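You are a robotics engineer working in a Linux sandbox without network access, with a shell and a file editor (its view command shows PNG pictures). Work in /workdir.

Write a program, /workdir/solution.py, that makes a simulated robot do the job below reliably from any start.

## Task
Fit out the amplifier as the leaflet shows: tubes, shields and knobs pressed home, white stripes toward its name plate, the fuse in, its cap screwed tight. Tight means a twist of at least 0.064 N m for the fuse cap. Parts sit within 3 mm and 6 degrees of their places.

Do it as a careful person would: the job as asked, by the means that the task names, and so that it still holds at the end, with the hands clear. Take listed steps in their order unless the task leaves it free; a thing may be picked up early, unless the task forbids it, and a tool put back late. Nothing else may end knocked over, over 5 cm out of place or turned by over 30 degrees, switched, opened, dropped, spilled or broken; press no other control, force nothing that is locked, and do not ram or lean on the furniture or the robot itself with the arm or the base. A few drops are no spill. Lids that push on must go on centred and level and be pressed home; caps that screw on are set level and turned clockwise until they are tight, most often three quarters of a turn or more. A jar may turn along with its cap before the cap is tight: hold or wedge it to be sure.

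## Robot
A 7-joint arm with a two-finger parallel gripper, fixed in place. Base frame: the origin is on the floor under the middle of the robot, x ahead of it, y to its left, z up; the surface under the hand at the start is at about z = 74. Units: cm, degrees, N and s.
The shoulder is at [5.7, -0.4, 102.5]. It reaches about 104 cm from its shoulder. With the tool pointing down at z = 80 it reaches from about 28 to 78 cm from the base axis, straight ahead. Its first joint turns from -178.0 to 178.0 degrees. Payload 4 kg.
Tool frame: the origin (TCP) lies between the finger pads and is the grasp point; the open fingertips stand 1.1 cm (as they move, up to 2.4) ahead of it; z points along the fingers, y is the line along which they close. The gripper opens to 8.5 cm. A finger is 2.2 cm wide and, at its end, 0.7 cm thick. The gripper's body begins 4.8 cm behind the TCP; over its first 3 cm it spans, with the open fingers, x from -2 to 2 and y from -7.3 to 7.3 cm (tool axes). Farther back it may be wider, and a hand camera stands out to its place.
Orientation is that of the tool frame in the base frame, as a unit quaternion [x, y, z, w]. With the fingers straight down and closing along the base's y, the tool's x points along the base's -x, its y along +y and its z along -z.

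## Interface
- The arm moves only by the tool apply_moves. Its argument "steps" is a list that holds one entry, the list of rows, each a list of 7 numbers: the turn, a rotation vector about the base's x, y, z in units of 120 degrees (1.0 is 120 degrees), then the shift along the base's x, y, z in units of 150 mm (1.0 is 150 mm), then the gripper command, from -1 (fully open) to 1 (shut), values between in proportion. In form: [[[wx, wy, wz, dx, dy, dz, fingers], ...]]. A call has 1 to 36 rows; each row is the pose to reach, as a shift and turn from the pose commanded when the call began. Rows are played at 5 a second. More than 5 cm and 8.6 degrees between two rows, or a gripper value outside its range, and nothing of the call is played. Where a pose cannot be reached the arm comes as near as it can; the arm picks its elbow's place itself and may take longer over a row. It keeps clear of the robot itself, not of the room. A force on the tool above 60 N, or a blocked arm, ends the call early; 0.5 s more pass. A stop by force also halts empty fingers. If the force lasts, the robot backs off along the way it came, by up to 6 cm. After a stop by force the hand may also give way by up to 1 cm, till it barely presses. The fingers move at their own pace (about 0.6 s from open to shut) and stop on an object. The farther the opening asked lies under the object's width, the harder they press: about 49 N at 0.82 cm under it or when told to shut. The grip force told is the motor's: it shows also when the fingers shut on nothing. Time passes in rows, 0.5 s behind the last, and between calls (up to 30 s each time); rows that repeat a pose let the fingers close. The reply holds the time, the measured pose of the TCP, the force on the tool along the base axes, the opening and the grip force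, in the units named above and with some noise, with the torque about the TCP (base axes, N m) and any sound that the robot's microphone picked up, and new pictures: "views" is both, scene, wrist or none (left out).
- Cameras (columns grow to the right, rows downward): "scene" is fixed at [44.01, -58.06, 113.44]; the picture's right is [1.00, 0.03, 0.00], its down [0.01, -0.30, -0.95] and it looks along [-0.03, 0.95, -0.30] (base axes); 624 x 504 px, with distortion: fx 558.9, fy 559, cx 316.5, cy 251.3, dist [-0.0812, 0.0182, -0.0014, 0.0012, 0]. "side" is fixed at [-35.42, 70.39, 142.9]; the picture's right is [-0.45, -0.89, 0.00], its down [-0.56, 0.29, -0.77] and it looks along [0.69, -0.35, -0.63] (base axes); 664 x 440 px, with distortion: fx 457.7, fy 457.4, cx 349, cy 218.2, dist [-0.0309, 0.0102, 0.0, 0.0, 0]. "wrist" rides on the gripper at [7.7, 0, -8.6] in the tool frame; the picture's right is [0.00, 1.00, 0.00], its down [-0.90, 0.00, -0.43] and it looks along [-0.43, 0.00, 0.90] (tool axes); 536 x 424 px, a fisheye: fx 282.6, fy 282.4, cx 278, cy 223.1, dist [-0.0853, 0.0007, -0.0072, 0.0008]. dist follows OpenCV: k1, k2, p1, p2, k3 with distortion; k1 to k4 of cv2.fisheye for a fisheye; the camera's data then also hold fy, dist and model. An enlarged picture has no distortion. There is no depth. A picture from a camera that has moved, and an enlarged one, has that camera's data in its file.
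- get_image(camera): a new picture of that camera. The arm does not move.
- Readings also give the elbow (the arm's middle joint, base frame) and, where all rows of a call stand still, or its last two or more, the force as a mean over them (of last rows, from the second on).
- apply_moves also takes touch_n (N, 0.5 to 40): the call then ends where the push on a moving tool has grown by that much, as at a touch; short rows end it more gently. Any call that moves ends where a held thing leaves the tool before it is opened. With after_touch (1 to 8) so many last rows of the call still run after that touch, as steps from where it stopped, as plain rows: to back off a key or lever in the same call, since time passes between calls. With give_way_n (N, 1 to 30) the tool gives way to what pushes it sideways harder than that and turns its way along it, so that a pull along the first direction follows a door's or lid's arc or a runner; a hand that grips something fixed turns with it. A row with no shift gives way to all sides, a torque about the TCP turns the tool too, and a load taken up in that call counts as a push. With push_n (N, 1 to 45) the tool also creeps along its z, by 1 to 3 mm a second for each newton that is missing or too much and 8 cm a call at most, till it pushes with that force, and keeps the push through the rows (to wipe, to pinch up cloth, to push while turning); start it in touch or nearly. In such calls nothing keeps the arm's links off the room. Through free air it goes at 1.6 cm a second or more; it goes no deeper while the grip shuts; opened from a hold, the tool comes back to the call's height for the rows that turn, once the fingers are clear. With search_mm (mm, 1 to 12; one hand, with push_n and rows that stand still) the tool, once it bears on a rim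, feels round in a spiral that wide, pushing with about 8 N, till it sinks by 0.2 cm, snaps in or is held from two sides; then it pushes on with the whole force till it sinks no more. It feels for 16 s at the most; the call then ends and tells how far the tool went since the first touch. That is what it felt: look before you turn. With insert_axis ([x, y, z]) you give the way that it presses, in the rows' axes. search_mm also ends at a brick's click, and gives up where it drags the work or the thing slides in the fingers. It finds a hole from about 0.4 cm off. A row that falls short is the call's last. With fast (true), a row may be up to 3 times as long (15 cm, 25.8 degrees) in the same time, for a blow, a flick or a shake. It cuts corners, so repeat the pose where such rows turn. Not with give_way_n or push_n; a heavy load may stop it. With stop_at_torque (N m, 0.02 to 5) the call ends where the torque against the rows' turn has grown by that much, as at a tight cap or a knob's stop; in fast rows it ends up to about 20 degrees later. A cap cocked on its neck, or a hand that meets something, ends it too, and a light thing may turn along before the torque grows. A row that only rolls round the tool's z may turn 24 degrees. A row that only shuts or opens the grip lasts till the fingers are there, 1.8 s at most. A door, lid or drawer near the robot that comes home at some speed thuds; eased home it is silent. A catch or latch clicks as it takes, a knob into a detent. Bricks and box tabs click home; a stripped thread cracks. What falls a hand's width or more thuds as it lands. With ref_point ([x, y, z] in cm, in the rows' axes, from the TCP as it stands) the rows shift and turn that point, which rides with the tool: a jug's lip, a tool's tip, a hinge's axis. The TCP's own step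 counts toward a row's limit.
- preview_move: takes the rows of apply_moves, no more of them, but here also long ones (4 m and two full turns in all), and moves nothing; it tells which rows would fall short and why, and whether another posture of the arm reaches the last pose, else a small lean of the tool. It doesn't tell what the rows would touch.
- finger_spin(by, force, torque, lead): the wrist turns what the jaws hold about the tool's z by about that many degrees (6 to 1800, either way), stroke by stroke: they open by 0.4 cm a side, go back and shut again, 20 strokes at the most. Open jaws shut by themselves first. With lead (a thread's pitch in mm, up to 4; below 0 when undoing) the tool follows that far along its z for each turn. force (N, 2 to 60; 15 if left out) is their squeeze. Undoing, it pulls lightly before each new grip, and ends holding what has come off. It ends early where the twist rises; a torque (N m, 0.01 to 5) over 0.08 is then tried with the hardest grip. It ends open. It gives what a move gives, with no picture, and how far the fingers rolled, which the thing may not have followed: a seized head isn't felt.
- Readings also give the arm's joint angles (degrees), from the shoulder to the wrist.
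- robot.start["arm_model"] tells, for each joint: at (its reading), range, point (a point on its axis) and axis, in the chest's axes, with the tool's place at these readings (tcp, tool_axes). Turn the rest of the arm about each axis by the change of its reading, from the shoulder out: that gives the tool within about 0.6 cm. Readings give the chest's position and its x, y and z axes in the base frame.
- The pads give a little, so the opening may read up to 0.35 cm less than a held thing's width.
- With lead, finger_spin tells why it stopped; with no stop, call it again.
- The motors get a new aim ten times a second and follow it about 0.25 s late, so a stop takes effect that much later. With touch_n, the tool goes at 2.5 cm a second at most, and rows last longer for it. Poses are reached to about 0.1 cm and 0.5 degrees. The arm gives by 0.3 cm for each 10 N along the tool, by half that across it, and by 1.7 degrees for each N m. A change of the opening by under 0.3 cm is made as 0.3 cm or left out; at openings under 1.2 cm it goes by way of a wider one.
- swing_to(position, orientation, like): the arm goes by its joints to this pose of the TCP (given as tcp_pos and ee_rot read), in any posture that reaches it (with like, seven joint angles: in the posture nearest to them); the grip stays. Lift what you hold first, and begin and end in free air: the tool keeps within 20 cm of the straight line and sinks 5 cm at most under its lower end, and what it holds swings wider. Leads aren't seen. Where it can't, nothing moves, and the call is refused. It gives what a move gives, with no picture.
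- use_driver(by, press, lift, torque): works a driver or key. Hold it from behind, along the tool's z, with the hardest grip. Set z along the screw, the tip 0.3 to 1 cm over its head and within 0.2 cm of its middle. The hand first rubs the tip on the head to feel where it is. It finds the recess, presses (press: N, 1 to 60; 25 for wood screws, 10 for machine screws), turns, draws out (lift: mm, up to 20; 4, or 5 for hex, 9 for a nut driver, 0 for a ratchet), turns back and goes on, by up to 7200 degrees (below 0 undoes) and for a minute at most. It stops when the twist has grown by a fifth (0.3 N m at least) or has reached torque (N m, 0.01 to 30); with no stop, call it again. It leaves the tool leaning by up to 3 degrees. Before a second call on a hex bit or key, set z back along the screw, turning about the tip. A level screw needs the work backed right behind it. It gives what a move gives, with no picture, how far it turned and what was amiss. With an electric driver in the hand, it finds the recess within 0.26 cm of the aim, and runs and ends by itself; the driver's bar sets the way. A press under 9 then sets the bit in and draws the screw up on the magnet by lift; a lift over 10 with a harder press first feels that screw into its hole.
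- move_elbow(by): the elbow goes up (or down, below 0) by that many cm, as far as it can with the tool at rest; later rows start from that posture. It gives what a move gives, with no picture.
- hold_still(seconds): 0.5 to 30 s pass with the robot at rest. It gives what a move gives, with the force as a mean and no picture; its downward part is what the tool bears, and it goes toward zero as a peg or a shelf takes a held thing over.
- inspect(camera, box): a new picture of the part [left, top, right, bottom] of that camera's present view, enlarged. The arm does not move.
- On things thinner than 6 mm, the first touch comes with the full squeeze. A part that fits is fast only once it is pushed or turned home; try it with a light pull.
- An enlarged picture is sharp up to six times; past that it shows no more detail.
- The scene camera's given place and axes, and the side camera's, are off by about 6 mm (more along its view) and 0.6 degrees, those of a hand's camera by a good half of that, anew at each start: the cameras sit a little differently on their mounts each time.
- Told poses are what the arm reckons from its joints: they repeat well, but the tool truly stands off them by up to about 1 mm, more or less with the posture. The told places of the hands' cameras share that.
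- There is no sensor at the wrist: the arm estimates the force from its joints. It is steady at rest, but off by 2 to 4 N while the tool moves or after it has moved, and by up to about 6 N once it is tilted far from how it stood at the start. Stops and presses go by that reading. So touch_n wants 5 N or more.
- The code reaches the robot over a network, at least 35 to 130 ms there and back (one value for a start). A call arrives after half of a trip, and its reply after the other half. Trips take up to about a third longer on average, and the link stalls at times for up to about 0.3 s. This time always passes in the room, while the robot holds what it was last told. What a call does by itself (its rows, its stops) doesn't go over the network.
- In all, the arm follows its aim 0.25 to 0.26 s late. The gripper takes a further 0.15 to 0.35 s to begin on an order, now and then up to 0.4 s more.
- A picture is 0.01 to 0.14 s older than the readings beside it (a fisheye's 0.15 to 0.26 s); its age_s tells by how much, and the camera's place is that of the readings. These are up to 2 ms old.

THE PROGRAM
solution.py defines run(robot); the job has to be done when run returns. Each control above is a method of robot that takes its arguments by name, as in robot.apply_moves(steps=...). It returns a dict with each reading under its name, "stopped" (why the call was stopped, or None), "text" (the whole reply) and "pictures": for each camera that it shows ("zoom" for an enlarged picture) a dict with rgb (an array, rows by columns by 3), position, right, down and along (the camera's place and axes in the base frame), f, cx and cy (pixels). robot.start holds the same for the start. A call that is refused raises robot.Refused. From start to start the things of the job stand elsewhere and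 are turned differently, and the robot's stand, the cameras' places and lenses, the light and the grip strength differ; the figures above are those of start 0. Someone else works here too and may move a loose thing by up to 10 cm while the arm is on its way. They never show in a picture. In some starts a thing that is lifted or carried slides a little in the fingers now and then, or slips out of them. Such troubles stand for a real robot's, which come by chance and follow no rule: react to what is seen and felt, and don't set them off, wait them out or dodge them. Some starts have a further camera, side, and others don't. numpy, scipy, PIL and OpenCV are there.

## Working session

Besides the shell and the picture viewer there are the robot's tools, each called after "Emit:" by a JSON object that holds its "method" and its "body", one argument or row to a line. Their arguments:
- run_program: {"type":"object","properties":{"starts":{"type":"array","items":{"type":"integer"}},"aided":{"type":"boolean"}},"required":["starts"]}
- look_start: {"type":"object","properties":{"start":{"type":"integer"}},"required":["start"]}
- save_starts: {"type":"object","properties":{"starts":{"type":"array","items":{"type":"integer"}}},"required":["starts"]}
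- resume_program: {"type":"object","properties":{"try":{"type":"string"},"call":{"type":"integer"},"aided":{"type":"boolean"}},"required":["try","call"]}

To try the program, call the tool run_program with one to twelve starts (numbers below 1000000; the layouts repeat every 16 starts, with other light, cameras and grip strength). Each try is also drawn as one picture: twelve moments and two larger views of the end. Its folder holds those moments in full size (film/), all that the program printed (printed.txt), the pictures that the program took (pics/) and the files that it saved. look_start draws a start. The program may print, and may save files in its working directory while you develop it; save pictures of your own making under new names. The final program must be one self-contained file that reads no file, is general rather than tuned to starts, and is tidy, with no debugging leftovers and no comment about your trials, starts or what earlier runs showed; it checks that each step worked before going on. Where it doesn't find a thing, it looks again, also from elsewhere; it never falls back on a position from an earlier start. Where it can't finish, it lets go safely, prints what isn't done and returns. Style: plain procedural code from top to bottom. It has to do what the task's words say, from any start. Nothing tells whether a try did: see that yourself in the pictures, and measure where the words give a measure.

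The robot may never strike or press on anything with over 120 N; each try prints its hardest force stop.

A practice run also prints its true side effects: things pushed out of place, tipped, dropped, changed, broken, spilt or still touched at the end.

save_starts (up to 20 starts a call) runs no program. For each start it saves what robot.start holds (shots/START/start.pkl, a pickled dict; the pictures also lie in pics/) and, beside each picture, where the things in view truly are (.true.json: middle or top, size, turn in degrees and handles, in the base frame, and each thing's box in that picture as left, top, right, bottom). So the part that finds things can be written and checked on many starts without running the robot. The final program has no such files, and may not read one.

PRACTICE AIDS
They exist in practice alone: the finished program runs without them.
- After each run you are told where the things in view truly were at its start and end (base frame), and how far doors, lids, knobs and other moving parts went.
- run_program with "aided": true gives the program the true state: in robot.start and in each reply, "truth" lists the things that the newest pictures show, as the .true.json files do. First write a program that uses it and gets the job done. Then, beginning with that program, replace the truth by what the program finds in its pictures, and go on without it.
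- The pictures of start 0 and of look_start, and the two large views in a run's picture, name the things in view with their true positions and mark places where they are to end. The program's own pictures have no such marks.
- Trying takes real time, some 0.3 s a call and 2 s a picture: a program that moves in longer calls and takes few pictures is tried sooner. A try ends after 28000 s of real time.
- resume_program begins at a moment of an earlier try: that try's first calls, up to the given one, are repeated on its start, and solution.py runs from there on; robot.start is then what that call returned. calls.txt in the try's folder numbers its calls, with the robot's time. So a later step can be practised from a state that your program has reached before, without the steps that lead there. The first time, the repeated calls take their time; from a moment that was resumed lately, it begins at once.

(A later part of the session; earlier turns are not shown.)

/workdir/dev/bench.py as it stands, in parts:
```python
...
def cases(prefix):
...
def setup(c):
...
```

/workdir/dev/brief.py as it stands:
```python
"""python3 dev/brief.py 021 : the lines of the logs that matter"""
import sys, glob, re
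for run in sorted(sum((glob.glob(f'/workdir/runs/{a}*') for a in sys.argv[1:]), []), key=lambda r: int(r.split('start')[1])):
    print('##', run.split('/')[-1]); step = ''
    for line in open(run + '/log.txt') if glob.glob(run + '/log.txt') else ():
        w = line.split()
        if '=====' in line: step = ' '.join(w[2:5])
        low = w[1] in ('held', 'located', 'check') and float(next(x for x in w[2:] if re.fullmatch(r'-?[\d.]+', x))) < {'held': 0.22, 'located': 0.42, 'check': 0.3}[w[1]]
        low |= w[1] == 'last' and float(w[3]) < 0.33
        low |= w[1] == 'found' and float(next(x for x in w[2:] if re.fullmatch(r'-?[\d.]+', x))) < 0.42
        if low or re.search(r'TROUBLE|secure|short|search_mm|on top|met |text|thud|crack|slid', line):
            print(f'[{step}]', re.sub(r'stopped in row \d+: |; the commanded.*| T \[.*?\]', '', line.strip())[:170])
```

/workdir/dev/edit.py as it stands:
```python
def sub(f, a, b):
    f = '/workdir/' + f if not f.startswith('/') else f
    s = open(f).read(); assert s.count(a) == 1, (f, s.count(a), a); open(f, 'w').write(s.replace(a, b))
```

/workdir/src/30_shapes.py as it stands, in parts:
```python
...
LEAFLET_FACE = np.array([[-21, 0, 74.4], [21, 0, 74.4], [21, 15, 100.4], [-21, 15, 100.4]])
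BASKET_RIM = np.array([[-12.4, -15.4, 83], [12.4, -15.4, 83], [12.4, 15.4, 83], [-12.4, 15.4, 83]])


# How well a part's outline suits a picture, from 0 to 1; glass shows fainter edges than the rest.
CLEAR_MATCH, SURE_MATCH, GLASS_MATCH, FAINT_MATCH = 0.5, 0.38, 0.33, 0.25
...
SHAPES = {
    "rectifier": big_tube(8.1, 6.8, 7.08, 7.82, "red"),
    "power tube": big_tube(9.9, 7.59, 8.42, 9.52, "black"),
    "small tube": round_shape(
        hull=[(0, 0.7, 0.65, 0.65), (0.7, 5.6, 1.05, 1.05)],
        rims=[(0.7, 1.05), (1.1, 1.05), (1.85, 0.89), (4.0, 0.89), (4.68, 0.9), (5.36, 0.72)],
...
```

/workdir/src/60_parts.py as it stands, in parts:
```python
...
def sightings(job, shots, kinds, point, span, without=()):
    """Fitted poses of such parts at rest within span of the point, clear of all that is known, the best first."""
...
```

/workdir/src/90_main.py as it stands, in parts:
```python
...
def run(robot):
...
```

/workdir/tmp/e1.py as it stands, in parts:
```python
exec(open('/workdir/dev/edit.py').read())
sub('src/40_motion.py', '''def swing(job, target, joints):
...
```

```bash
cd /workdir && python3 - <<'EOF'
exec(open('dev/edit.py').read())
sub('src/30_shapes.py','''[-12.4, 15.4, 83]])


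# How well''','''[-12.4, 15.4, 83]])

# How well''')
EOF
./build.sh dev/common.py
cat > tmp/k9.py <<'EOF'
exec(open('/workdir/dev/bench.py').read())
for c in cases(sys.argv[1]):
    if not c.run.endswith(tuple(sys.argv[2:])): continue
    job,shots,spot,part=setup(c); t=time.time()
    s=[x for x in sightings(job,shots,list(SHAPES),spot,1.6) if x[0]>SHAPES[x[1]].sure]
    print(c.run[-3:],c.t,part and part.kind,[(k,round(float(m),2)) for m,k,_ in s[:3]],round(time.time()-t,1),flush=True)
EOF
(timeout 560 python3 tmp/k9.py 050 291 > tmp/k9a.txt &  timeout 560 python3 tmp/k9.py 050 293 > tmp/k9b.txt; wait); cat tmp/k9a.txt tmp/k9b.txt
```

```text
291 127.5 shield [('shield', 0.64), ('shield', 0.64), ('shield', 0.64)] 13.0
291 143.6 knob [('knob', 0.55), ('knob', 0.54), ('knob', 0.51)] 11.6
291 159.3 fuse cap [('fuse cap', 0.5), ('fuse cap', 0.49), ('fuse cap', 0.49)] 12.5
291 174.9 shield [('shield', 0.49), ('shield', 0.49), ('shield', 0.41)] 12.7
291 189.6 power tube [('power tube', 0.49), ('power tube', 0.49), ('power tube', 0.49)] 12.6
291 205.7 None [] 11.3
291 221.3 rectifier [('rectifier', 0.64), ('rectifier', 0.64), ('rectifier', 0.64)] 11.0
291 236.6 shield [('shield', 0.64), ('shield', 0.64), ('shield', 0.64)] 11.7
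291 245.3 knob [('knob', 0.75), ('knob', 0.71), ('knob', 0.69)] 11.2
293 117.4 shield [('shield', 0.66), ('shield', 0.65), ('shield', 0.65)] 13.7
293 132.0 shield [('shield', 0.6), ('shield', 0.59), ('shield', 0.59)] 11.9
293 146.1 fuse cap [('fuse cap', 0.73), ('fuse cap', 0.73), ('fuse cap', 0.69)] 13.0
293 160.2 knob [('knob', 0.72), ('knob', 0.71), ('knob', 0.7)] 12.2
293 175.1 shield [('shield', 0.64), ('shield', 0.64), ('shield', 0.64)] 12.9
293 189.2 knob [('knob', 0.5), ('knob', 0.47)] 11.2
293 205.1 power tube [('power tube', 0.54), ('power tube', 0.54), ('power tube', 0.54)] 11.4
293 218.6 rectifier [('rectifier', 0.43), ('rectifier', 0.43), ('rectifier', 0.42)] 11.7
293 236.8 None [] 10.8
293 249.3 None [] 10.9
293 260.2 None [] 11.2
293 267.8 None [] 10.9
293 280.1 None [] 11.4
293 327.3 knob [('knob', 0.52), ('knob', 0.51)] 11.1
293 338.2 None [] 9.4
293 344.3 None [] 10.7
293 354.4 None [] 10.1
293 362.9 None [] 9.3
293 372.1 None [] 9.1
293 380.4 None [] 9.0
293 386.8 None [] 9.4
293 393.9 None [] 10.4
293 402.6 None [] 10.2
293 410.4 None [] 9.2
293 496.9 None [] 11.5
293 505.1 None [] 10.3
293 512.1 None [] 10.3
293 519.7 knob [('knob', 0.57), ('knob', 0.57), ('knob', 0.39)] 10.7
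293 527.9 None [] 10.2
293 537.0 None [] 10.5
293 545.6 None [] 10.1
293 558.8 None [] 10.1
293 566.5 None [] 9.9
293 573.5 None [('fuse cap', 0.47), ('fuse cap', 0.46), ('fuse cap', 0.42)] 11.6
293 594.0 None [] 11.6
293 600.4 None [] 10.9
293 607.0 None [] 11.3
293 613.6 None [] 11.7
293 624.0 None [] 10.8
293 630.8 None [] 10.7
293 639.4 None [] 11.2
293 651.0 None [] 12.6
293 659.9 None [] 11.4
293 665.2 None [('fuse cap', 0.5), ('rectifier', 0.36), ('rectifier', 0.35)] 12.2
```

Emit:
{"method": "run_program", "body": {
  "starts": [300,301,302,303,304,305,306,307,308,309,310,311],
  "aided": false
}}

```text
start 300: the program ran to its end; ended at 1558 s after 803 calls; force stops 0; side effects: none; picture: runs/051_start300/film.png
truly, at the start (base frame, cm): rectifier tube middle [49.6, 48.4, 75.6], turned 60.0 degrees; black power tube middle [33.1, 36.9, 76.8], turned 11.0 degrees; black power tube middle [54.0, 40.5, 80.6], turned -90.0 degrees; small glass tube middle [39.0, 33.5, 78.7], turned -90.0 degrees; tube shield middle [33.4, -16.7, 76.6], turned 177.0 degrees; small glass tube middle [46.5, 33.5, 78.7], turned -90.0 degrees; tube shield middle [44.4, -23.4, 76.6], turned -19.0 degrees; small glass tube middle [54.0, 33.5, 78.7], turned -90.0 degrees; tube shield middle [64.1, -16.4, 75.4], turned 2.0 degrees; control knob middle [41.0, -16.6, 76.1], turned 175.0 degrees; control knob middle [62.6, 5.4, 74.9], turned -101.0 degrees; fuse cap middle [33.5, -25.6, 76.3], turned -29.0 degrees; orange t-shirt middle [65.6, -43.5, 77.6], its own corners (two of the hem, then the upper outer ends) [[66.0, -51.4, 74.5], [65.2, -44.2, 74.5], [75.4, -38.6, 74.5], [57.9, -49.0, 74.5]], the middle of its top edge [67.8, -35.1, 74.9],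 20% lying open; shirt basket middle [66.5, -43.8, 78.5], turned 0.0 degrees
truly, at the end (base frame, cm): rectifier tube middle [52.0, 14.2, 84.5], turned -91.0 degrees; black power tube middle [52.0, 3.8, 85.4], turned -91.0 degrees; black power tube middle [52.0, 9.0, 85.4], turned -90.0 degrees; small glass tube middle [44.7, 9.0, 83.2], turned -45.0 degrees; tube shield middle [44.7, 14.5, 83.4], turned 15.0 degrees; small glass tube middle [44.7, 14.5, 83.2], turned -180.0 degrees; tube shield middle [44.7, 9.0, 83.4], turned 147.0 degrees; small glass tube middle [44.7, 3.5, 83.2], turned 135.0 degrees; tube shield middle [44.7, 3.5, 83.4], turned -44.0 degrees; control knob middle [39.3, -4.5, 81.4], turned -90.0 degrees; control knob middle [39.3, 2.0, 81.4], turned -90.0 degrees; fuse cap middle [41.5, 21.5, 82.3], turned 71.0 degrees; amplifier chassis middle [46.5, 9.0, 81.2], turned -90.0 degrees; amplifier board middle [46.5, 9.0, 75.3], turned -90.0 degrees; amplifier leaflet middle [79.5, 15.4, 87.3], turned -91.0 degrees
Setback: the rectifier's stripe does not face the name plate.
The amplifier is fitted out.

start 301: the program ran to its end; ended at 1669 s after 861 calls; force stops 0; side effects: none; picture: runs/051_start301/film.png
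truly, at the start (base frame, cm): rectifier tube middle [18.6, 71.4, 75.6], turned 141.0 degrees; black power tube middle [10.3, 50.6, 76.8], turned -134.0 degrees; black power tube middle [23.7, 66.8, 80.6], turned -45.0 degrees; small glass tube middle [18.0, 51.3, 78.7], turned -45.0 degrees; tube shield middle [38.5, 22.8, 76.6], turned 83.0 degrees; small glass tube middle [23.3, 56.6, 78.7], turned -45.0 degrees; tube shield middle [31.3, 30.5, 76.6], turned 45.0 degrees; small glass tube middle [28.6, 61.9, 78.7], turned -45.0 degrees; tube shield middle [61.5, 45.1, 75.4], turned -134.0 degrees; control knob middle [49.1, 18.2, 76.1], turned 69.0 degrees; control knob middle [54.0, 47.8, 75.5], turned 44.0 degrees; fuse cap middle [67.4, -2.5, 75.2], turned 136.0 degrees; amplifier chassis middle [40.7, 39.2, 81.2], turned -45.0 degrees; amplifier board middle [40.7, 39.2, 75.3], turned -45.0 degrees
truly, at the end (base frame, cm): rectifier tube middle [40.9, 46.8, 84.5], turned -45.0 degrees; black power tube middle [48.2, 39.5, 85.4], turned -46.0 degrees; black power tube middle [44.6, 43.2, 85.4], turned -45.0 degrees; small glass tube middle [39.4, 38.0, 83.2], turned -180.0 degrees; tube shield middle [39.4, 38.0, 83.4], turned 15.0 degrees; small glass tube middle [35.5, 41.9, 83.2], turned -135.0 degrees; tube shield middle [35.5, 41.9, 83.4], turned 78.0 degrees; small glass tube middle [43.3, 34.1, 83.2], turned -180.0 degrees; tube shield middle [43.3, 34.1, 83.4], turned -138.0 degrees; control knob middle [40.5, 29.2, 81.4], turned -45.0 degrees; control knob middle [45.1, 24.6, 81.4], turned -45.0 degrees; fuse cap middle [28.3, 44.6, 82.3], turned -8.0 degrees; amplifier chassis middle [40.7, 39.3, 81.2], turned -45.0 degrees; amplifier board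 middle [40.7, 39.3, 75.3], turned -45.0 degrees
The amplifier is fitted out.

start 302: the program ran to its end; ended at 1468 s after 783 calls; force stops 0; side effects: none; picture: runs/051_start302/film.png
truly, at the start (base frame, cm): glass fuse middle [54.1, 15.2, 76.8], turned -45.0 degrees; rectifier tube middle [11.6, 80.5, 75.6], turned 157.0 degrees; black power tube middle [-4.8, 65.9, 75.6], turned -28.0 degrees; black power tube middle [20.1, 70.4, 80.6], turned -45.0 degrees; small glass tube middle [14.5, 54.8, 78.7], turned -45.0 degrees; tube shield middle [52.9, 10.3, 76.6], turned 25.0 degrees; small glass tube middle [19.8, 60.1, 78.7], turned -45.0 degrees; tube shield middle [56.7, 25.8, 76.6], turned 57.0 degrees; small glass tube middle [25.1, 65.4, 78.7], turned -45.0 degrees; tube shield middle [65.3, 33.2, 76.6], turned 22.0 degrees; control knob middle [36.3, 24.7, 76.1], turned -142.0 degrees; control knob middle [59.2, 40.3, 76.1], turned -30.0 degrees; fuse cap middle [48.0, 25.2, 76.3], turned -84.0 degrees
truly, at the end (base frame, cm): rectifier tube middle [37.3, 50.4, 84.5], turned -42.0 degrees; black power tube middle [44.7, 43.0, 85.4], turned -46.0 degrees; black power tube middle [41.0, 46.7, 85.4], turned -47.0 degrees; small glass tube middle [35.9, 41.6, 83.2], turned 0.0 degrees; tube shield middle [39.8, 37.7, 83.4], turned 119.0 degrees; small glass tube middle [32.0, 45.4, 83.2], turned -135.0 degrees; tube shield middle [32.0, 45.4, 83.4], turned -164.0 degrees; small glass tube middle [39.8, 37.7, 83.2], turned -180.0 degrees; tube shield middle [35.9, 41.6, 83.4], turned 138.0 degrees; control knob middle [37.0, 32.8, 81.4], turned -46.0 degrees; control knob middle [41.6, 28.2, 81.4], turned -45.0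 degrees; fuse cap middle [24.8, 48.1, 82.3], turned -47.0 degrees; amplifier chassis middle [37.1, 42.8, 81.2], turned -45.0 degrees; amplifier board middle [37.1, 42.8, 75.3], turned -45.0 degrees
Setback: the shield is not where it was.
The amplifier is fitted out.

start 303: the program ran to its end; ended at 1593 s after 822 calls; force stops 0; side effects: none; picture: runs/051_start303/film.png
truly, at the start (base frame, cm): glass fuse middle [47.0, 15.2, 76.8], turned -45.0 degrees; rectifier tube middle [7.1, 77.6, 75.6], turned 111.0 degrees; black power tube middle [-5.6, 57.1, 76.5], turned 158.0 degrees; black power tube middle [13.1, 70.4, 80.6], turned -45.0 degrees; small glass tube middle [7.4, 54.8, 78.7], turned -45.0 degrees; tube shield middle [32.9, 21.0, 76.6], turned 101.0 degrees; small glass tube middle [12.7, 60.1, 78.7], turned -45.0 degrees; tube shield middle [36.9, 14.7, 76.4], turned -87.0 degrees; small glass tube middle [18.0, 65.4, 78.7], turned -45.0 degrees; tube shield middle [54.4, 32.9, 76.6], turned -143.0 degrees; control knob middle [42.8, 19.0, 76.1], turned -61.0 degrees; control knob middle [62.6, 36.0, 74.9], turned -121.0 degrees; fuse cap middle [48.8, 7.9, 75.5], turned -35.0 degrees; amplifier chassis middle [30.0, 42.8, 81.2], turned -45.0 degrees; amplifier board middle [30.0, 42.8, 75.3], turned -45.0 degrees
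truly, at the end (base frame, cm): rectifier tube middle [30.3, 50.4, 84.5], turned -44.0 degrees; black power tube middle [37.6, 43.0, 85.4], turned -45.0 degrees; black power tube middle [33.9, 46.7, 85.4], turned -43.0 degrees; small glass tube middle [28.8, 41.6, 83.2], turned 0.0 degrees; tube shield middle [24.9, 45.4, 83.4], turned 105.0 degrees; small glass tube middle [24.9, 45.4, 83.2], turned -135.0 degrees; tube shield middle [28.8, 41.6, 83.4], turned 49.0 degrees; small glass tube middle [32.7, 37.7, 83.2], turned 0.0 degrees; tube shield middle [32.7, 37.7, 83.4], turned 133.0 degrees; control knob middle [29.9, 32.8, 81.4], turned -45.0 degrees; control knob middle [34.5, 28.2, 81.4], turned -45.0 degrees; fuse cap middle [17.7, 48.1, 82.3], turned 108.0 degrees; amplifier chassis middle [30.1, 42.8, 81.2], turned -45.0 degrees; amplifier board middle [30.0, 42.8, 75.3], turned -45.0 degrees
The amplifier is fitted out.

start 304: the program ran to its end; ended at 1640 s after 841 calls; force stops 0; side effects: none; picture: runs/051_start304/film.png
truly, at the start (base frame, cm): glass fuse middle [57.6, 4.6, 76.8], turned -45.0 degrees; rectifier tube middle [8.3, 66.1, 75.6], turned 136.0 degrees; black power tube middle [13.1, 49.1, 80.6], turned -45.0 degrees; black power tube middle [23.7, 59.8, 80.6], turned -45.0 degrees; small glass tube middle [18.0, 44.2, 78.7], turned -45.0 degrees; tube shield middle [46.6, 7.7, 76.6], turned -136.0 degrees; small glass tube middle [23.3, 49.5, 78.7], turned -45.0 degrees; tube shield middle [52.3, 1.5, 76.6], turned -40.0 degrees; small glass tube middle [28.6, 54.8, 78.7], turned -45.0 degrees; tube shield middle [68.3, 23.5, 76.6], turned 139.0 degrees; control knob middle [55.1, 17.1, 76.1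], turned -36.0 degrees; control knob middle [70.4, 28.3, 74.9], turned 139.0 degrees; fuse cap middle [69.9, 6.9, 75.5], turned -49.0 degrees; amplifier chassis middle [40.6, 32.2, 81.2], turned -45.0 degrees; amplifier board middle [40.6, 32.2, 75.3], turned -45.0 degrees
truly, at the end (base frame, cm): rectifier tube middle [40.9, 39.8, 84.5], turned -46.0 degrees; black power tube middle [44.6, 36.1, 85.4], turned -46.0 degrees; black power tube middle [48.2, 32.4, 85.4], turned -43.0 degrees; small glass tube middle [35.5, 34.8, 83.2], turned -135.0 degrees; tube shield middle [35.5, 34.8, 83.4], turned 105.0 degrees; small glass tube middle [39.4, 30.9, 83.2], turned -180.0 degrees; tube shield middle [43.3, 27.0, 83.4], turned -75.0 degrees; small glass tube middle [43.3, 27.0, 83.2], turned -180.0 degrees; tube shield middle [39.4, 30.9, 83.4], turned 75.0 degrees; control knob middle [40.5, 22.2, 81.4], turned -45.0 degrees; control knob middle [45.1, 17.6, 81.4], turned -45.0 degrees; fuse cap middle [28.3, 37.5, 82.3], turned -25.0 degrees; amplifier chassis middle [40.7, 32.2, 81.2], turned -45.0 degrees; amplifier board middle [40.7, 32.2, 75.3], turned -45.0 degrees
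Setback: the knob slipped out of the fingers.
The amplifier is fitted out.

start 305: the program ran to its end; ended at 1446 s after 731 calls; force stops 0; side effects: none; picture: runs/051_start305/film.png
truly, at the start (base frame, cm): glass fuse middle [47.0, 15.2, 76.8], turned -45.0 degrees; rectifier tube middle [0.6, 77.2, 75.6], turned -42.0 degrees; black power tube middle [2.5, 59.8, 80.6], turned -45.0 degrees; black power tube middle [13.1, 70.4, 80.6], turned -45.0 degrees; small glass tube middle [7.4, 54.8, 78.7], turned -45.0 degrees; tube shield middle [43.3, 23.0, 76.6], turned -180.0 degrees; small glass tube middle [12.7, 60.1, 78.7], turned -45.0 degrees; tube shield middle [51.3, 25.1, 76.6], turned 104.0 degrees; small glass tube middle [18.0, 65.4, 78.7], turned -45.0 degrees; tube shield middle [50.8, 44.5, 75.4], turned 140.0 degrees; control knob middle [42.6, 14.7, 76.1], turned 41.0 degrees; control knob middle [57.3, 31.1, 76.1], turned 139.0 degrees; fuse cap middle [46.7, 6.7, 75.7], turned -43.0 degrees; amplifier chassis middle [30.0, 42.8, 81.2], turned -45.0 degrees; amplifier board middle [30.0, 42.8, 75.3], turned -45.0 degrees
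truly, at the end (base frame, cm): rectifier tube middle [30.2, 50.4, 84.5], turned -46.0 degrees; black power tube middle [37.6, 43.0, 85.4], turned -43.0 degrees; black power tube middle [33.9, 46.7, 85.4], turned -43.0 degrees; small glass tube middle [28.8, 41.5, 83.2], turned 0.0 degrees; tube shield middle [24.9, 45.4, 83.4], turned 57.0 degrees; small glass tube middle [24.9, 45.4, 83.2], turned -135.0 degrees; tube shield middle [32.7, 37.7, 83.4], turned 75.0 degrees; small glass tube middle [32.7, 37.7, 83.2], turned 0.0 degrees; tube shield middle [28.8, 41.5, 83.4], turned 78.0 degrees; control knob middle [29.9, 32.8, 81.4], turned -45.0 degrees; control knob middle [34.5, 28.2, 81.4], turned -45.0 degrees; fuse cap middle [17.7, 48.1, 82.3], turned 164.0 degrees; amplifier chassis middle [30.0, 42.8, 81.2], turned -45.0 degrees; amplifier board middle [30.0, 42.8, 75.3], turned -45.0 degrees
The amplifier is fitted out.

start 306: the program ran to its end; ended at 1461 s after 733 calls; force stops 0; side effects: none; picture: runs/051_start306/film.png
truly, at the start (base frame, cm): glass fuse middle [47.0, 15.2, 76.8], turned -45.0 degrees; rectifier tube middle [2.5, 74.9, 75.6], turned -61.0 degrees; black power tube middle [-11.8, 66.3, 75.6], turned -30.0 degrees; black power tube middle [13.1, 70.4, 80.6], turned -45.0 degrees; small glass tube middle [7.4, 54.8, 78.7], turned -45.0 degrees; tube shield middle [42.0, 10.9, 76.6], turned 163.0 degrees; small glass tube middle [12.7, 60.1, 78.7], turned -45.0 degrees; tube shield middle [47.4, 25.5, 78.4], turned -45.0 degrees; small glass tube middle [18.0, 65.4, 78.7], turned -45.0 degrees; tube shield middle [53.2, 33.6, 76.6], turned -110.0 degrees; control knob middle [37.5, 16.1,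 76.1], turned -93.0 degrees; control knob middle [56.3, 23.4, 76.1], turned -51.0 degrees; fuse cap middle [43.3, 21.2, 76.3], turned -135.0 degrees; amplifier chassis middle [30.0, 42.8, 81.2], turned -45.0 degrees; amplifier board middle [30.0, 42.8, 75.3], turned -45.0 degrees
truly, at the end (base frame, cm): rectifier tube middle [30.3, 50.4, 84.5], turned -45.0 degrees; black power tube middle [37.6, 43.1, 85.4], turned -44.0 degrees; black power tube middle [33.9, 46.7, 85.4], turned -47.0 degrees; small glass tube middle [28.8, 41.6, 83.2], turned 0.0 degrees; tube shield middle [28.8, 41.6, 83.4], turned 168.0 degrees; small glass tube middle [24.9, 45.4, 83.2], turned -135.0 degrees; tube shield middle [24.9, 45.4, 83.4], turned -135.0 degrees; small glass tube middle [32.7, 37.7, 83.2], turned 0.0 degrees; tube shield middle [32.7, 37.7, 83.4], turned 106.0 degrees; control knob middle [29.9, 32.8, 81.4], turned -45.0 degrees; control knob middle [34.5, 28.2, 81.4], turned -45.0 degrees; fuse cap middle [17.7, 48.1, 82.3], turned 22.0 degrees; amplifier chassis middle [30.0, 42.8, 81.2], turned -45.0 degrees; amplifier board middle [30.0, 42.8, 75.3], turned -45.0 degrees
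The amplifier is fitted out.

start 307: the program ran to its end; ended at 1510 s after 811 calls; force stops 0; side effects: none; picture: runs/051_start307/film.png
truly, at the start (base frame, cm): glass fuse middle [47.0, 15.2, 76.8], turned -45.0 degrees; rectifier tube middle [4.5, 75.1, 75.6], turned -114.0 degrees; black power tube middle [6.5, 48.5, 76.8], turned -120.0 degrees; black power tube middle [13.1, 70.4, 80.6], turned -45.0 degrees; small glass tube middle [7.4, 54.8, 78.7], turned -45.0 degrees; tube shield middle [26.0, 28.6, 76.6], turned 30.0 degrees; small glass tube middle [12.7, 60.1, 78.7], turned -45.0 degrees; tube shield middle [44.4, 10.4, 76.6], turned 136.0 degrees; small glass tube middle [18.0, 65.4, 78.7], turned -45.0 degrees; tube shield middle [54.5, 34.7, 76.6], turned 40.0 degrees; control knob middle [37.5, 15.6, 76.1], turned -65.0 degrees; control knob middle [59.9, 37.6, 74.9], turned -120.0 degrees; fuse cap middle [30.5, 23.2, 76.3], turned -37.0 degrees; amplifier chassis middle [30.0, 42.8, 81.2], turned -45.0 degrees; amplifier board middle [30.0, 42.8, 75.3], turned -45.0 degrees
truly, at the end (base frame, cm): glass fuse middle [17.7, 48.1, 81.8], turned -45.0 degrees; rectifier tube middle [30.3, 50.4, 84.5], turned -45.0 degrees; black power tube middle [37.6, 43.0, 85.4], turned -43.0 degrees; black power tube middle [33.9, 46.7, 85.4], turned -46.0 degrees; small glass tube middle [28.8, 41.5, 83.2], turned 0.0 degrees; tube shield middle [24.9, 45.4, 83.4], turned 45.0 degrees; small glass tube middle [24.9, 45.4, 83.2], turned -135.0 degrees; tube shield middle [32.7, 37.7, 83.4], turned -165.0 degrees; small glass tube middle [32.7, 37.7, 83.2], turned 0.0 degrees; tube shield middle [28.8, 41.5, 83.4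], turned 79.0 degrees; control knob middle [29.9, 32.8, 81.4], turned -45.0 degrees; control knob middle [34.5, 28.2, 81.4], turned -45.0 degrees; fuse cap middle [17.7, 48.1, 82.3], turned 114.0 degrees; amplifier chassis middle [30.1, 42.8, 81.2], turned -45.0 degrees; amplifier board middle [30.0, 42.8, 75.3], turned -45.0 degrees
The amplifier is fitted out.

start 308: the program ran to its end; ended at 1765 s after 939 calls; force stops 0; side effects: none; picture: runs/051_start308/film.png
truly, at the start (base frame, cm): glass fuse middle [47.0, 15.2, 76.8], turned -45.0 degrees; rectifier tube middle [4.4, 76.5, 75.6], turned 121.0 degrees; black power tube middle [-9.5, 69.2, 75.6], turned 138.0 degrees; black power tube middle [13.1, 70.4, 80.6], turned -45.0 degrees; small glass tube middle [7.4, 54.8, 78.7], turned -45.0 degrees; tube shield middle [45.7, 22.7, 76.6], turned -44.0 degrees; small glass tube middle [12.7, 60.1, 78.7], turned -45.0 degrees; tube shield middle [36.8, 16.6, 76.6], turned 14.0 degrees; small glass tube middle [18.0, 65.4, 78.7], turned -45.0 degrees; tube shield middle [42.4, 58.0, 75.4], turned -108.0 degrees; control knob middle [28.8, 20.9, 75.1], turned 112.0 degrees; control knob middle [47.4, 47.5, 74.9], turned -157.0 degrees; fuse cap middle [53.4, 23.1, 76.3], turned 9.0 degrees; amplifier chassis middle [30.0, 42.8, 81.2], turned -45.0 degrees; amplifier board middle [30.0, 42.8, 75.3], turned -45.0 degrees
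truly, at the end (base frame, cm): rectifier tube middle [30.3, 50.4, 84.5], turned -44.0 degrees; black power tube middle [37.6, 43.0, 85.4], turned -45.0 degrees; black power tube middle [33.9, 46.7, 85.4], turned -46.0 degrees; small glass tube middle [28.8, 41.5, 83.2], turned 0.0 degrees; tube shield middle [32.7, 37.7, 83.4], turned -165.0 degrees; small glass tube middle [24.9, 45.4, 83.2], turned -135.0 degrees; tube shield middle [24.9, 45.4, 83.4], turned 25.0 degrees; small glass tube middle [32.7, 37.7, 83.2], turned 0.0 degrees; tube shield middle [28.8, 41.5, 83.4], turned -120.0 degrees; control knob middle [34.5, 28.2, 81.4], turned -45.0 degrees; control knob middle [29.9, 32.8, 81.4], turned -45.0 degrees; fuse cap middle [17.7, 48.1, 82.3], turned 125.0 degrees; amplifier chassis middle [30.1, 42.8, 81.2], turned -45.0 degrees; amplifier board middle [30.1, 42.8, 75.3], turned -45.0 degrees
Setback: the power tube slipped out of the fingers.
Setback: the knob slipped out of the fingers.
The amplifier is fitted out.

start 309: the program ran to its end; ended at 1530 s after 784 calls; force stops 0; side effects: none; picture: runs/051_start309/film.png
truly, at the start (base frame, cm): glass fuse middle [44.0, -22.5, 76.8], turned -90.0 degrees; rectifier tube middle [58.2, 49.6, 75.6], turned 89.0 degrees; black power tube middle [37.8, 25.6, 76.8], turned -164.0 degrees; black power tube middle [59.0, 40.5, 80.6], turned -90.0 degrees; small glass tube middle [44.0, 33.5, 78.7], turned -90.0 degrees; tube shield middle [51.3, -16.5, 76.6], turned -54.0 degrees; small glass tube middle [51.5, 33.5, 78.7], turned -90.0 degrees; tube shield middle [38.3, -15.2, 76.6], turned 121.0 degrees; small glass tube middle [59.0, 33.5, 78.7], turned -90.0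 degrees; tube shield middle [64.1, -12.3, 76.6], turned 21.0 degrees; control knob middle [42.0, -29.7, 75.1], turned -8.0 degrees; control knob middle [64.1, -22.0, 76.1], turned 10.0 degrees; fuse cap middle [39.5, -22.6, 76.3], turned -123.0 degrees; amplifier chassis middle [51.5, 9.0, 81.2], turned -90.0 degrees; amplifier board middle [51.5, 9.0, 75.3], turned -90.0 degrees
truly, at the end (base frame, cm): rectifier tube middle [57.0, 14.2, 84.5], turned -89.0 degrees; black power tube middle [57.0, 3.8, 85.4], turned -91.0 degrees; black power tube middle [57.0, 9.0, 85.4], turned -89.0 degrees; small glass tube middle [49.7, 9.0, 83.2], turned -45.0 degrees; tube shield middle [49.7, 9.0, 83.4], turned 58.0 degrees; small glass tube middle [49.7, 14.5, 83.2], turned -180.0 degrees; tube shield middle [49.7, 14.5, 83.4], turned -15.0 degrees; small glass tube middle [49.7, 3.5, 83.2], turned 135.0 degrees; tube shield middle [49.7, 3.5, 83.4], turned -30.0 degrees; control knob middle [44.3, -4.5, 81.4], turned -90.0 degrees; control knob middle [44.3, 2.0, 81.4], turned -90.0 degrees; fuse cap middle [46.5, 21.5, 82.3], turned 104.0 degrees; amplifier chassis middle [51.5, 9.0, 81.2], turned -90.0 degrees; amplifier board middle [51.5, 9.0, 75.3], turned -90.0 degrees
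Setback: the knob does not show under the hand.
Setback: the knob is not where it was.
The amplifier is fitted out.

start 310: the program ran to its end; ended at 1541 s after 807 calls; force stops 0; side effects: none; picture: runs/051_start310/film.png
truly, at the start (base frame, cm): glass fuse middle [34.0, -32.5, 76.8], turned -90.0 degrees; rectifier tube middle [46.2, 44.6, 75.6], turned -93.0 degrees; black power tube middle [27.8, 19.4, 76.8], turned 88.0 degrees; black power tube middle [49.0, 30.5, 80.6], turned -90.0 degrees; small glass tube middle [34.0, 23.5, 78.7], turned -90.0 degrees; tube shield middle [30.8, -21.5, 76.6], turned 141.0 degrees; small glass tube middle [41.5, 23.5, 78.7], turned -90.0 degrees; tube shield middle [27.8, -34.2, 76.6], turned 132.0 degrees; small glass tube middle [49.0, 23.5, 78.7], turned -90.0 degrees; tube shield middle [58.4, -28.8, 75.4], turned -33.0 degrees; control knob middle [45.0, -36.6, 76.1], turned 127.0 degrees; control knob middle [57.0, -20.5, 74.9], turned -96.0 degrees; fuse cap middle [44.3, -21.0, 76.3], turned 15.0 degrees; amplifier chassis middle [41.5, -1.0, 81.2], turned -90.0 degrees; orange t-shirt middle [60.6, -53.5, 77.6], its own corners (two of the hem, then the upper outer ends) [[61.0, -61.4, 74.5], [60.2, -54.2, 74.5], [70.4, -48.6, 74.5], [52.9, -59.0, 74.5]], the middle of its top edge [62.8, -45.1, 74.9], 20% lying open; shirt basket middle [61.5, -53.8, 78.5], turned 0.0 degrees
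truly, at the end (base frame, cm): rectifier tube middle [47.0, 4.2, 84.5], turned -90.0 degrees; black power tube middle [47.0, -6.2, 85.4], turned -90.0 degrees; black power tube middle [47.0, -1.0, 85.4], turned -88.0 degrees; small glass tube middle [39.7, -1.0, 83.2], turned 135.0 degrees; tube shield middle [39.7, -1.0, 83.4], turned -56.0 degrees; small glass tube middle [39.7, 4.5, 83.2], turned -180.0 degrees; tube shield middle [39.7, 4.5, 83.4], turned -1.0 degrees; small glass tube middle [39.7, -6.5, 83.2], turned 135.0 degrees; tube shield middle [39.7, -6.5, 83.4], turned -20.0 degrees; control knob middle [34.3, -14.5, 81.4], turned -90.0 degrees; control knob middle [34.3, -8.0, 81.4], turned -90.0 degrees; fuse cap middle [36.5, 11.5, 82.3], turned 153.0 degrees; amplifier chassis middle [41.5, -1.0, 81.2], turned -90.0 degrees; amplifier board middle [41.5, -1.0, 75.3], turned -90.0 degrees
Setback: the rectifier slipped out of the fingers.
Setback: the knob's stripe does not face the name plate.
The amplifier is fitted out.

start 311: the program ran to its end; ended at 1504 s after 798 calls; force stops 0; side effects: none; picture: runs/051_start311/film.png
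truly, at the start (base frame, cm): glass fuse middle [4.6, -57.6, 76.8], turned -135.0 degrees; rectifier tube middle [65.9, -19.3, 75.6], turned -159.0 degrees; black power tube middle [57.9, 4.3, 75.6], turned -123.0 degrees; black power tube middle [59.8, -23.7, 80.6], turned -135.0 degrees; small glass tube middle [44.2, -18.0, 78.7], turned -135.0 degrees; tube shield middle [13.6, -39.7, 76.6], turned -24.0 degrees; small glass tube middle [49.5, -23.3, 78.7], turned -135.0 degrees; tube shield middle [14.4, -54.4, 76.6], turned 102.0 degrees; small glass tube middle [54.8, -28.6, 78.7], turned -135.0 degrees; tube shield middle [33.4, -59.1, 76.6], turned 27.0 degrees; control knob middle [1.4, -53.2, 76.1], turned 38.0 degrees; control knob middle [22.4, -76.3, 74.9], turned -114.0 degrees; fuse cap middle [2.1, -46.1, 75.5], turned 139.0 degrees; amplifier chassis middle [32.2, -40.7, 81.2], turned -135.0 degrees; amplifier board middle [32.2, -40.7, 75.3], turned -135.0 degrees
truly, at the end (base frame, cm): rectifier tube middle [39.8, -40.9, 84.5], turned -134.0 degrees; black power tube middle [32.4, -48.3, 85.4], turned -135.0 degrees; black power tube middle [36.1, -44.6, 85.4], turned -134.0 degrees; small glass tube middle [34.8, -35.5, 83.2], turned 135.0 degrees; tube shield middle [34.8, -35.5, 83.4], turned -45.0 degrees; small glass tube middle [30.9, -39.4, 83.2], turned 90.0 degrees; tube shield middle [30.9, -39.4, 83.4], turned -101.0 degrees; small glass tube middle [27.0, -43.3, 83.2], turned 90.0 degrees; tube shield middle [27.0, -43.3, 83.4], turned -165.0 degrees; control knob middle [22.2, -40.6, 81.4], turned -135.0 degrees; control knob middle [17.6, -45.2, 81.4], turned -135.0 degrees; fuse cap middle [37.5, -28.3, 82.3], turned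 47.0 degrees; amplifier chassis middle [32.2, -40.7, 81.2], turned -135.0 degrees; amplifier board middle [32.2, -40.7, 75.3], turned -135.0 degrees
Setback: the shield is not where it was.
The amplifier is fitted out.
```

```bash
cd /workdir && cp -r src tmp/src_051 && python3 dev/brief.py 051 | cut -c1-190; for r in runs/051_*; do echo -n "${r##*start} "; awk '/===== fuse \(/{f=1} /===== knob/{f=0} f && ($2=="check"||$2=="spin"){printf "%s %s %s %s| ", $2,$3,$4,($2=="check"? $5" "$6" "$7:"")}' $r/log.txt; echo; done
```

```text
## 051_start300
[rectifier (-5.2, 5.5,] 340.0 TROUBLE the rectifier's stripe does not face the name plate
[rectifier (-5.2, 5.5,] 368.9 last look 0.31 [-0.06 -0.12  0.  ] [-0.  0. -0.]
[power tube (5.2,] 508.1 located power tube 0.2 0.1
[shield (-5.5, -1.8,] 761.4 located shield 0.27 0.26
[shield (0.0, -1.8,] 878.5 located shield 0.32 0.07
## 051_start301
[shield (-5.5, -1.8,] 846.4 located shield -0.08 0.31
[shield (5.5, -1.8,] 1111.1 located shield 0.35 0.13
## 051_start302
[shield (0.0, -1.8,] 771.1 located shield -0.05 0.13
[shield (0.0, -1.8,] 771.1 TROUBLE the shield is not where it was
[shield (0.0, -1.8,] 834.6 located shield 0.02 0.04
[shield (5.5, -1.8,] 959.1 located shield 0.29 0.27
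[fuse cap (-12.45,] 1148.6 located fuse cap 0.07 0.1
## 051_start303
[rectifier (-5.2, 5.5,] 325.7 located rectifier 0.16 0.04
[rectifier (-5.2, 5.5,] 387.8 text ["joints allow a turn about the tool's z of: [310.0, -70.0]", 'the tool went since the first touch: [0.38, -0.11, -0.84]', 'chest position: [0.01, -0.01, 1
[rectifier (-5.2, 5.5,] 387.8 nudged {'search_mm': 5} [-31.11, -6.92, 75.75] F [-0.2, 1.2, 0.6] gap 3.12 stop: it sank and bears again, or is held from two sides
[shield (0.0, -1.8,] 920.8 located shield 0.3 0.07
[shield (0.0, -1.8,] 966.5 located shield 0.23 0.13
[fuse cap (-12.45,] 1271.7 located fuse cap 0.27 0.16
## 051_start304
[rectifier (-5.2, 5.5,] 319.4 located rectifier 0.31 0.23
[fuse cap (-12.45,] 1197.9 short 9.06 [ 16.6 -47.4  94.7] chest axes: [[1.0, 0.0, 0.0], [0.0, 1.0, 0.0], [0.0, 0.0, 1.0]]
[fuse cap (-12.45,] 1206.9 located fuse cap 0.32 0.05
[knob (13.5, -7.2,] 1488.1 text ['chest position: [0.01, 0.01, 102.49]', 'chest axes: [[1.0, 0.0, 0.0], [0.0, 1.0, 0.0], [0.0, 0.0, 1.0]]', 'heard: thud', 'the held thing left the tool
[knob (13.5, -7.2,] 1488.1 TROUBLE the knob slipped out of the fingers
## 051_start305
[shield (-5.5, -1.8,] 605.6 located shield 0.19 0.16
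[shield (-5.5, -1.8,] 711.5 on top  F [0.1, -1.6, 0.0] gap 0.0 stop: the force on the tool changed by as much as was asked
[shield (0.0, -1.8,] 779.8 located shield 0.29 0.06
## 051_start306
[secure ['shield']] 263.2 ===== secure ['shield']
[rectifier (-5.2, 5.5,] 348.9 short 0.37 [-0.3 -0.  -0.2] chest axes: [[1.0, 0.0, 0.0], [0.0, 1.0, 0.0001], [0.0, -0.0001, 1.0]]
[rectifier (-5.2, 5.5,] 349.8 short 0.39 [0.2 0.1 0.3] chest axes: [[1.0, 0.0, 0.0], [0.0, 1.0, 0.0], [0.0, 0.0, 1.0]]
[shield (5.5, -1.8,] 1002.4 located shield 0.4 0.2
## 051_start307
[shield (-5.5, -1.8,] 809.3 located shield 0.16 0.09
## 051_start308
[secure ['shield']] 221.1 ===== secure ['shield']
[power tube (5.2,] 509.8 located power tube 0.16 0.33
[power tube (5.2,] 530.3 text ['chest position: [-0.01, 0.01, 102.48]', 'chest axes: [[1.0, 0.0, 0.0], [0.0, 1.0, 0.0], [0.0, 0.0, 1.0]]', 'the held thing left the tool
[power tube (5.2,] 530.3 TROUBLE the power tube slipped out of the fingers
[shield (5.5, -1.8,] 1025.5 located shield 0.26 0.16
[knob (13.5, -7.2,] 1527.8 text ['chest axes: [[1.0, 0.0, 0.0], [0.0, 1.0, 0.0], [0.0, 0.0, 1.0]]', 'stopped: the held thing left the tool
[knob (13.5, -7.2,] 1527.8 TROUBLE the knob slipped out of the fingers
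## 051_start309
[small tube (5.5,] 680.3 nudged {'search_mm': 5} [5.51, -1.72, 80.91] F [6.8, 6.9, 8.0] gap 2.05 stop: None ['the tool went since the first touch: [-0.08, -0.11, 0.0]']
[shield (-5.5, -1.8,] 707.3 located shield 0.24 0.27
[shield (0.0, -1.8,] 816.7 located shield 0.35 0.04
[shield (5.5, -1.8,] 922.5 located shield 0.32 0.04
[knob (13.5, -7.2,] 1370.6 last look -0.36 [-0.03 -0.01 -0.  ] [-0.   0.  -0.8]
[knob (13.5, -7.2,] 1370.6 TROUBLE the knob does not show under the hand
[knob (13.5, -7.2,] 1384.6 located knob -0.37 0.15
[knob (13.5, -7.2,] 1384.6 TROUBLE the knob is not where it was
## 051_start310
[secure ['shield']] 245.0 ===== secure ['shield']
[rectifier (-5.2, 5.5,] 347.7 text ['chest position: [0.01, -0.02, 102.48]', 'chest axes: [[1.0, 0.0, 0.0], [0.0, 1.0, 0.0], [0.0, 0.0, 1.0]]', 'the held thing left the tool
[rectifier (-5.2, 5.5,] 347.7 TROUBLE the rectifier slipped out of the fingers
[shield (0.0, -1.8,] 869.7 located shield 0.4 0.18
[knob (7.0, -7.2,] 1421.3 TROUBLE the knob's stripe does not face the name plate
## 051_start311
[secure ['shield', 'shield']] 216.8 ===== secure ['shield', 'shield']
[secure ['shield']] 268.0 ===== secure ['shield']
[secure ['shield']] 276.3 located shield -0.13 0.09
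[secure ['shield']] 276.3 TROUBLE the shield is not where it was
[shield (0.0, -1.8,] 814.6 located shield 0.35 0.12
[shield (5.5, -1.8,] 1054.7 on top  F [-0.8, 0.5, 1.0] gap 0.0 stop: the force on the tool changed by as much as was asked
[knob (13.5, -7.2,] 1446.7 short 0.26 [0.3 0.3 0. ] chest axes: [[1.0, 0.0, 0.0], [0.0, 1.0, -0.0001], [0.0, 0.0001, 1.0]]
[knob (13.5, -7.2,] 1447.5 short 0.3 [-0.3 -0.5  0.2] chest axes: [[1.0, 0.0, 0.0], [0.0, 1.0, 0.0], [0.0, 0.0, 1.0]]
300 check 0.48 [-0.02 0.01 0. ]| spin 970.0 6 | spin 114.0 3 | spin 2.0 2 | check 0.65 [-0.13 0.02 0.05] 0.6| 
301 check 0.58 [-0.02 0.01 0.01] 0.0| spin 1010.0 6 | spin 61.0 3 | spin 2.0 2 | check 0.7 [0. 0.05 0. ]| 
302 check 0.59 [-0.07 -0.03 -0.02] 0.2| spin 790.0 5 | spin 270.0 4 | spin 2.0 2 | check 0.72 [-0.05 -0.01 -0.02] 0.1| 
303 check 0.61 [-0.02 0.04 0.02] 0.1| spin 940.0 6 | spin 150.0 3 | spin 2.0 2 | check 0.56 [-0.07 0.02 0.01] 0.3| 
304 check 0.62 [-0.03 -0.01 -0.01] 0.0| spin 1030.0 6 | spin 32.0 2 | spin 2.0 2 | check 0.71 [-0.05 0.02 -0.01] 0.1| 
305 check 0.63 [0. 0.01 0. ]| spin 940.0 6 | spin 125.0 3 | spin 2.0 2 | check 0.68 [-0. 0.05 0.02] 0.2| 
306 check 0.62 [-0.02 0.02 0.02] 0.1| spin 931.0 6 | spin 141.0 3 | spin 2.0 2 | check 0.67 [-0.03 0.04 0. ]| 
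307 check 0.58 [0.01 0. 0. ]| spin 941.0 6 | spin 143.0 3 | spin 2.0 2 | check 0.72 [-0.05 0.02 0.01] 0.3| 
308 check 0.64 [-0.04 0. -0. ]| spin 940.0 6 | spin 121.0 3 | spin 2.0 2 | check 0.7 [-0.06 0.04 0.01] 0.1| 
309 check 0.6 [ 0.02 0. -0.| spin 990.0 6 | spin 71.0 3 | spin 2.0 2 | check 0.72 [-0.09 0.03 0.01] 0.1| 
310 check 0.56 [-0.01 -0.01 -0.01] 0.1| spin 1030.0 6 | spin 43.0 3 | spin 2.0 2 | check 0.66 [-0.08 0.03 0.03] 0.2| 
311 check 0.54 [-0.06 0.01 -0.01] 0.1| spin 810.0 6 | spin 245.0 4 | spin 1.0 2 | check 0.68 [-0.06 0.04 -0.01] 0.2| 
```

```bash
cd /workdir && for r in runs/051_*; do echo -n "${r##*start} "; awk '/=====/{k=$3} $2=="check" && (k=="rectifier"||k=="power"||k=="knob"){printf "%s:%s ", substr(k,1,1),$NF}' $r/log.txt; echo; done; awk '$1>255 && $1<420' runs/051_start300/log.txt | cut -c1-170;  echo; awk '$1>1330 && $1<1480' runs/051_start310/log.txt | cut -c1-170
```

```text
300 r:6.2 r:-0.9 p:-0.1 p:-0.1 k:-0.2 k:-0.1 
301 r:0.4 p:0.7 p:-1.6 k:0.1 k:-0.6 
302 r:3.1 p:-2.3 p:0.6 k:-0.6 k:-0.4 
303 r:0.6 p:2.0 p:-0.9 k:0.3 k:-0.1 
304 r:-0.0 p:-0.5 p:1.4 k:0.6 k:0.1 
305 r:-0.4 p:2.1 p:1.7 k:-0.1 k:-0.6 
306 r:0.1 p:-1.9 p:1.2 k:0.2 k:0.3 
307 r:-0.0 p:-0.5 p:1.9 k:-0.6 k:-0.2 
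308 r:1.7 p:-0.2 p:-0.1 k:-0.7 k:-0.5 
309 r:1.4 p:1.6 p:0.6 k:0.1 k:0.2 
310 r:-0.1 p:2.1 p:0.6 k:-10.7 k:-0.1 k:0.1 
311 r:0.9 p:0.6 p:0.1 k:0.5 k:-0.2 
 255.7 held 0.4 foot [ 0.   -0.04  0.05] turn [ 0.1 -0.2  0.3]
 265.7 held 0.47 foot [-0.   -0.01 -0.  ] turn [ 0.  -0.1  0.1]
 271.7 touch [-31.55, 0.02, 75.57] F [-0.2, 0.3, 2.3] T [-0.11, 0.43, 0.03] gap 3.2 stop: stopped in row 17: the force on the tool changed by as much as was asked; the co
 290.8 located rectifier 0.58 0.11
 290.8 stripe [0.87 0.   2.64]
 290.8 foot [-31.42, 0.08, 75.65] tilt 0.0 az 0 spin 149.8
 290.8 move: pitch 0 cost 1.8 open 1.1 to [-5.2  5.5 80.4] tilt 0
 298.8 last look 0.76 [-0.05  0.06 -0.  ] [-0.  0.  0.]
 305.6 shut 3.2 39.4 [-2.3, -2.2, 1.2] [ 0.06  0.02 -0.01]
 308.2 held 0.7 foot [-0.01 -0.02  0.04] turn [-0.1 -0.2 -0. ]
 318.8 held 0.61 foot [-0.01  0.01  0.01] turn [-0.3 -0.1 -0. ]
 324.2 touch [-5.21, 5.48, 80.56] F [-0.3, -3.0, 3.7] T [0.57, -0.03, 0.06] gap 3.17 stop: stopped in row 17: the force on the tool changed by as much as was asked; the c
 325.9 push 14 [-5.24, 5.55, 80.55] F [-2.5, -4.1, 13.8] T [0.53, 0.1, 0.06] gap 3.17 stop: None []
 327.7 push 22 [-5.2, 5.48, 80.44] F [-4.8, -4.5, 21.2] T [0.53, 0.33, 0.02] gap 3.17 stop: None ['heard: snap']
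 329.3 unloaded [-5.2, 5.5, 80.44] F [0.8, -2.7, -0.1] T [0.6, 0.06, 0.02] gap 3.17 stop: None []
 340.0 stripe [0.66 0.   1.53]
 340.0 check 0.45 [-0.11 -0.02 -0.  ] 0.2 foot [-5.31, 5.48, 80.4] tilt 0.0 az 0 spin 6.2
 340.0 TROUBLE the rectifier's stripe does not face the name plate
 351.9 located rectifier 0.45 0.1
 351.9 stripe [0.55 0.   1.79]
 351.9 foot [-5.27, 5.54, 80.33] tilt 0.0 az 0 spin 7.3
 351.9 move: pitch 0 cost 1.8 open 1.1 to [-5.2  5.5 80.4] tilt 0
 368.9 last look 0.31 [-0.06 -0.12  0.  ] [-0.  0. -0.]
 375.4 shut 3.14 40.1 [0.7, -2.0, 4.4] [ 0.02 -0.02  0.02]
 377.9 held 0.37 foot [ 0.02 -0.02  0.03] turn [ 0.   0.2 -0. ]
 380.0 held 0.45 foot [ 0.   -0.01  0.  ] turn [ 0.  0. -0.]
 385.6 touch [-5.21, 5.46, 80.43] F [-0.7, -1.6, 8.0] T [0.24, 0.04, 0.16] gap 3.14 stop: None []
 387.3 push 14 [-5.2, 5.5, 80.42] F [-2.2, -2.4, 13.5] T [0.18, 0.12, 0.16] gap 3.14 stop: None []
 389.1 push 22 [-5.19, 5.47, 80.35] F [-3.9, -3.5, 20.5] T [0.26, 0.31, 0.14] gap 3.14 stop: None ['heard: snap']
 390.6 unloaded [-5.2, 5.47, 80.35] F [0.9, -1.8, 1.9] T [0.33, 0.04, 0.11] gap 3.14 stop: None []
 398.3 stripe [0.75 0.   2.34]
 398.3 check 0.47 [-0.01 -0.01  0.  ] 0.1 foot [-5.2, 5.49, 80.41] tilt 0.0 az 0 spin -0.9
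 398.3 ===== power tube (0.0, 5.5, 81.4)
 406.6 located power tube 0.65 0.02
 406.6 stripe [0.75 0.   1.77]
 406.6 foot [-31.5, 7.5, 75.58] tilt 0.0 az 0 spin -1.5
 406.6 move: pitch 0 cost 1.8 open 1.1 to [-0.   5.5 80.4] tilt 0
 417.0 last look 0.72 [-0.03  0.   -0.  ] [-0.  0. -0.]

1342.1 spin 43.0 3 the twist at the wrist rose to the torque asked for -0.01 
1353.4 spin 2.0 2 the twist at the wrist rose to the torque asked for 0.01 
1361.4 check 0.66 [-0.08  0.03  0.03] 0.2 foot [-12.53, -4.97, 80.83] tilt 0.0 az 0 spin 0.0
1361.4 ===== knob (7.0, -7.2, 81.75)
1369.1 located knob 0.78 0.08
1369.1 stripe [ 1.23 -0.02 15.02]
1369.1 foot [19.51, 15.52, 74.01] tilt 0.0 az 0 spin -6.3
1369.1 move: pitch 0 cost 6.6 open 1.1 to [ 7.  -7.2 80.5] tilt 0
1384.6 last look 0.77 [-0.09 -0.02  0.  ] [-0.  -0.   0.1]
1390.0 shut 2.07 37.1 [0.1, -1.7, 0.8] [-0.05  0.    0.03]
1392.1 held 0.75 foot [0.01 0.02 0.02] turn [ 0.1  0.1 -0.1]
1398.8 held 0.61 foot [ 0.  0. -0.] turn [-0.  0.  0.]
1404.6 touch [7.01, -7.21, 80.52] F [1.1, -1.4, 0.0] T [0.2, -0.01, 0.11] gap 2.07 stop: stopped in row 19: the force on the tool changed by as much as was asked; the com
1406.3 push 14 [7.04, -7.19, 80.5] F [-2.0, -0.6, 15.7] T [0.21, 0.05, 0.1] gap 2.07 stop: None []
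1408.1 push 22 [7.07, -7.21, 80.41] F [-3.8, 0.1, 21.2] T [0.13, -0.02, 0.15] gap 2.07 stop: None ['heard: snap']
1409.6 unloaded [7.07, -7.2, 80.41] F [0.3, -0.9, -0.3] T [0.11, -0.14, 0.15] gap 2.07 stop: None []
1421.3 stripe [ 1.29 -0.02  7.8 ]
1421.3 check 0.76 [ 0.03  0.   -0.01] 0.3 foot [7.03, -7.2, 80.5] tilt 0.0 az 0 spin -10.7
1421.3 TROUBLE the knob's stripe does not face the name plate
1430.4 located knob 0.72 0.04
1430.4 stripe [ 1.37 -0.03 12.99]
1430.4 foot [7.06, -7.18, 80.48] tilt 0.0 az 0 spin -11.1
1430.4 move: pitch 0 cost 3.8 open 1.1 to [ 7.  -7.2 80.5] tilt 0
1442.7 last look 0.76 [-0.03  0.01 -0.  ] [-0.   0.   0.1]
1447.8 shut 2.07 36.4 [1.8, -0.7, 0.6] [0.02 0.02 0.05]
1449.9 held 0.66 foot [0.01 0.02 0.05] turn [ 0.1 -0.1 -0.1]
1452.1 held 0.74 foot [0.   0.01 0.  ] turn [ 0.  0. -0.]
1457.8 touch [7.03, -7.19, 80.56] F [0.5, -1.8, 1.7] T [0.49, -0.08, 0.14] gap 2.07 stop: stopped in row 18: the force on the tool changed by as much as was asked; the co
1459.5 push 14 [7.06, -7.17, 80.54] F [-1.4, -1.4, 12.1] T [0.5, -0.02, 0.13] gap 2.07 stop: None []
1461.3 push 22 [7.06, -7.21, 80.45] F [-4.1, -3.0, 22.8] T [0.54, 0.11, 0.21] gap 2.07 stop: None ['heard: snap']
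1462.8 unloaded [7.06, -7.2, 80.45] F [-0.4, -4.1, 1.5] T [0.48, -0.02, 0.21] gap 2.07 stop: None []
1474.9 stripe [ 1.29 -0.01  7.7 ]
1474.9 check 0.71 [ 0.04  0.04 -0.  ] 0.3 foot [7.04, -7.17, 80.49] tilt 0.0 az 0 spin -0.1
1474.9 ===== knob (13.5, -7.2, 81.75)
```

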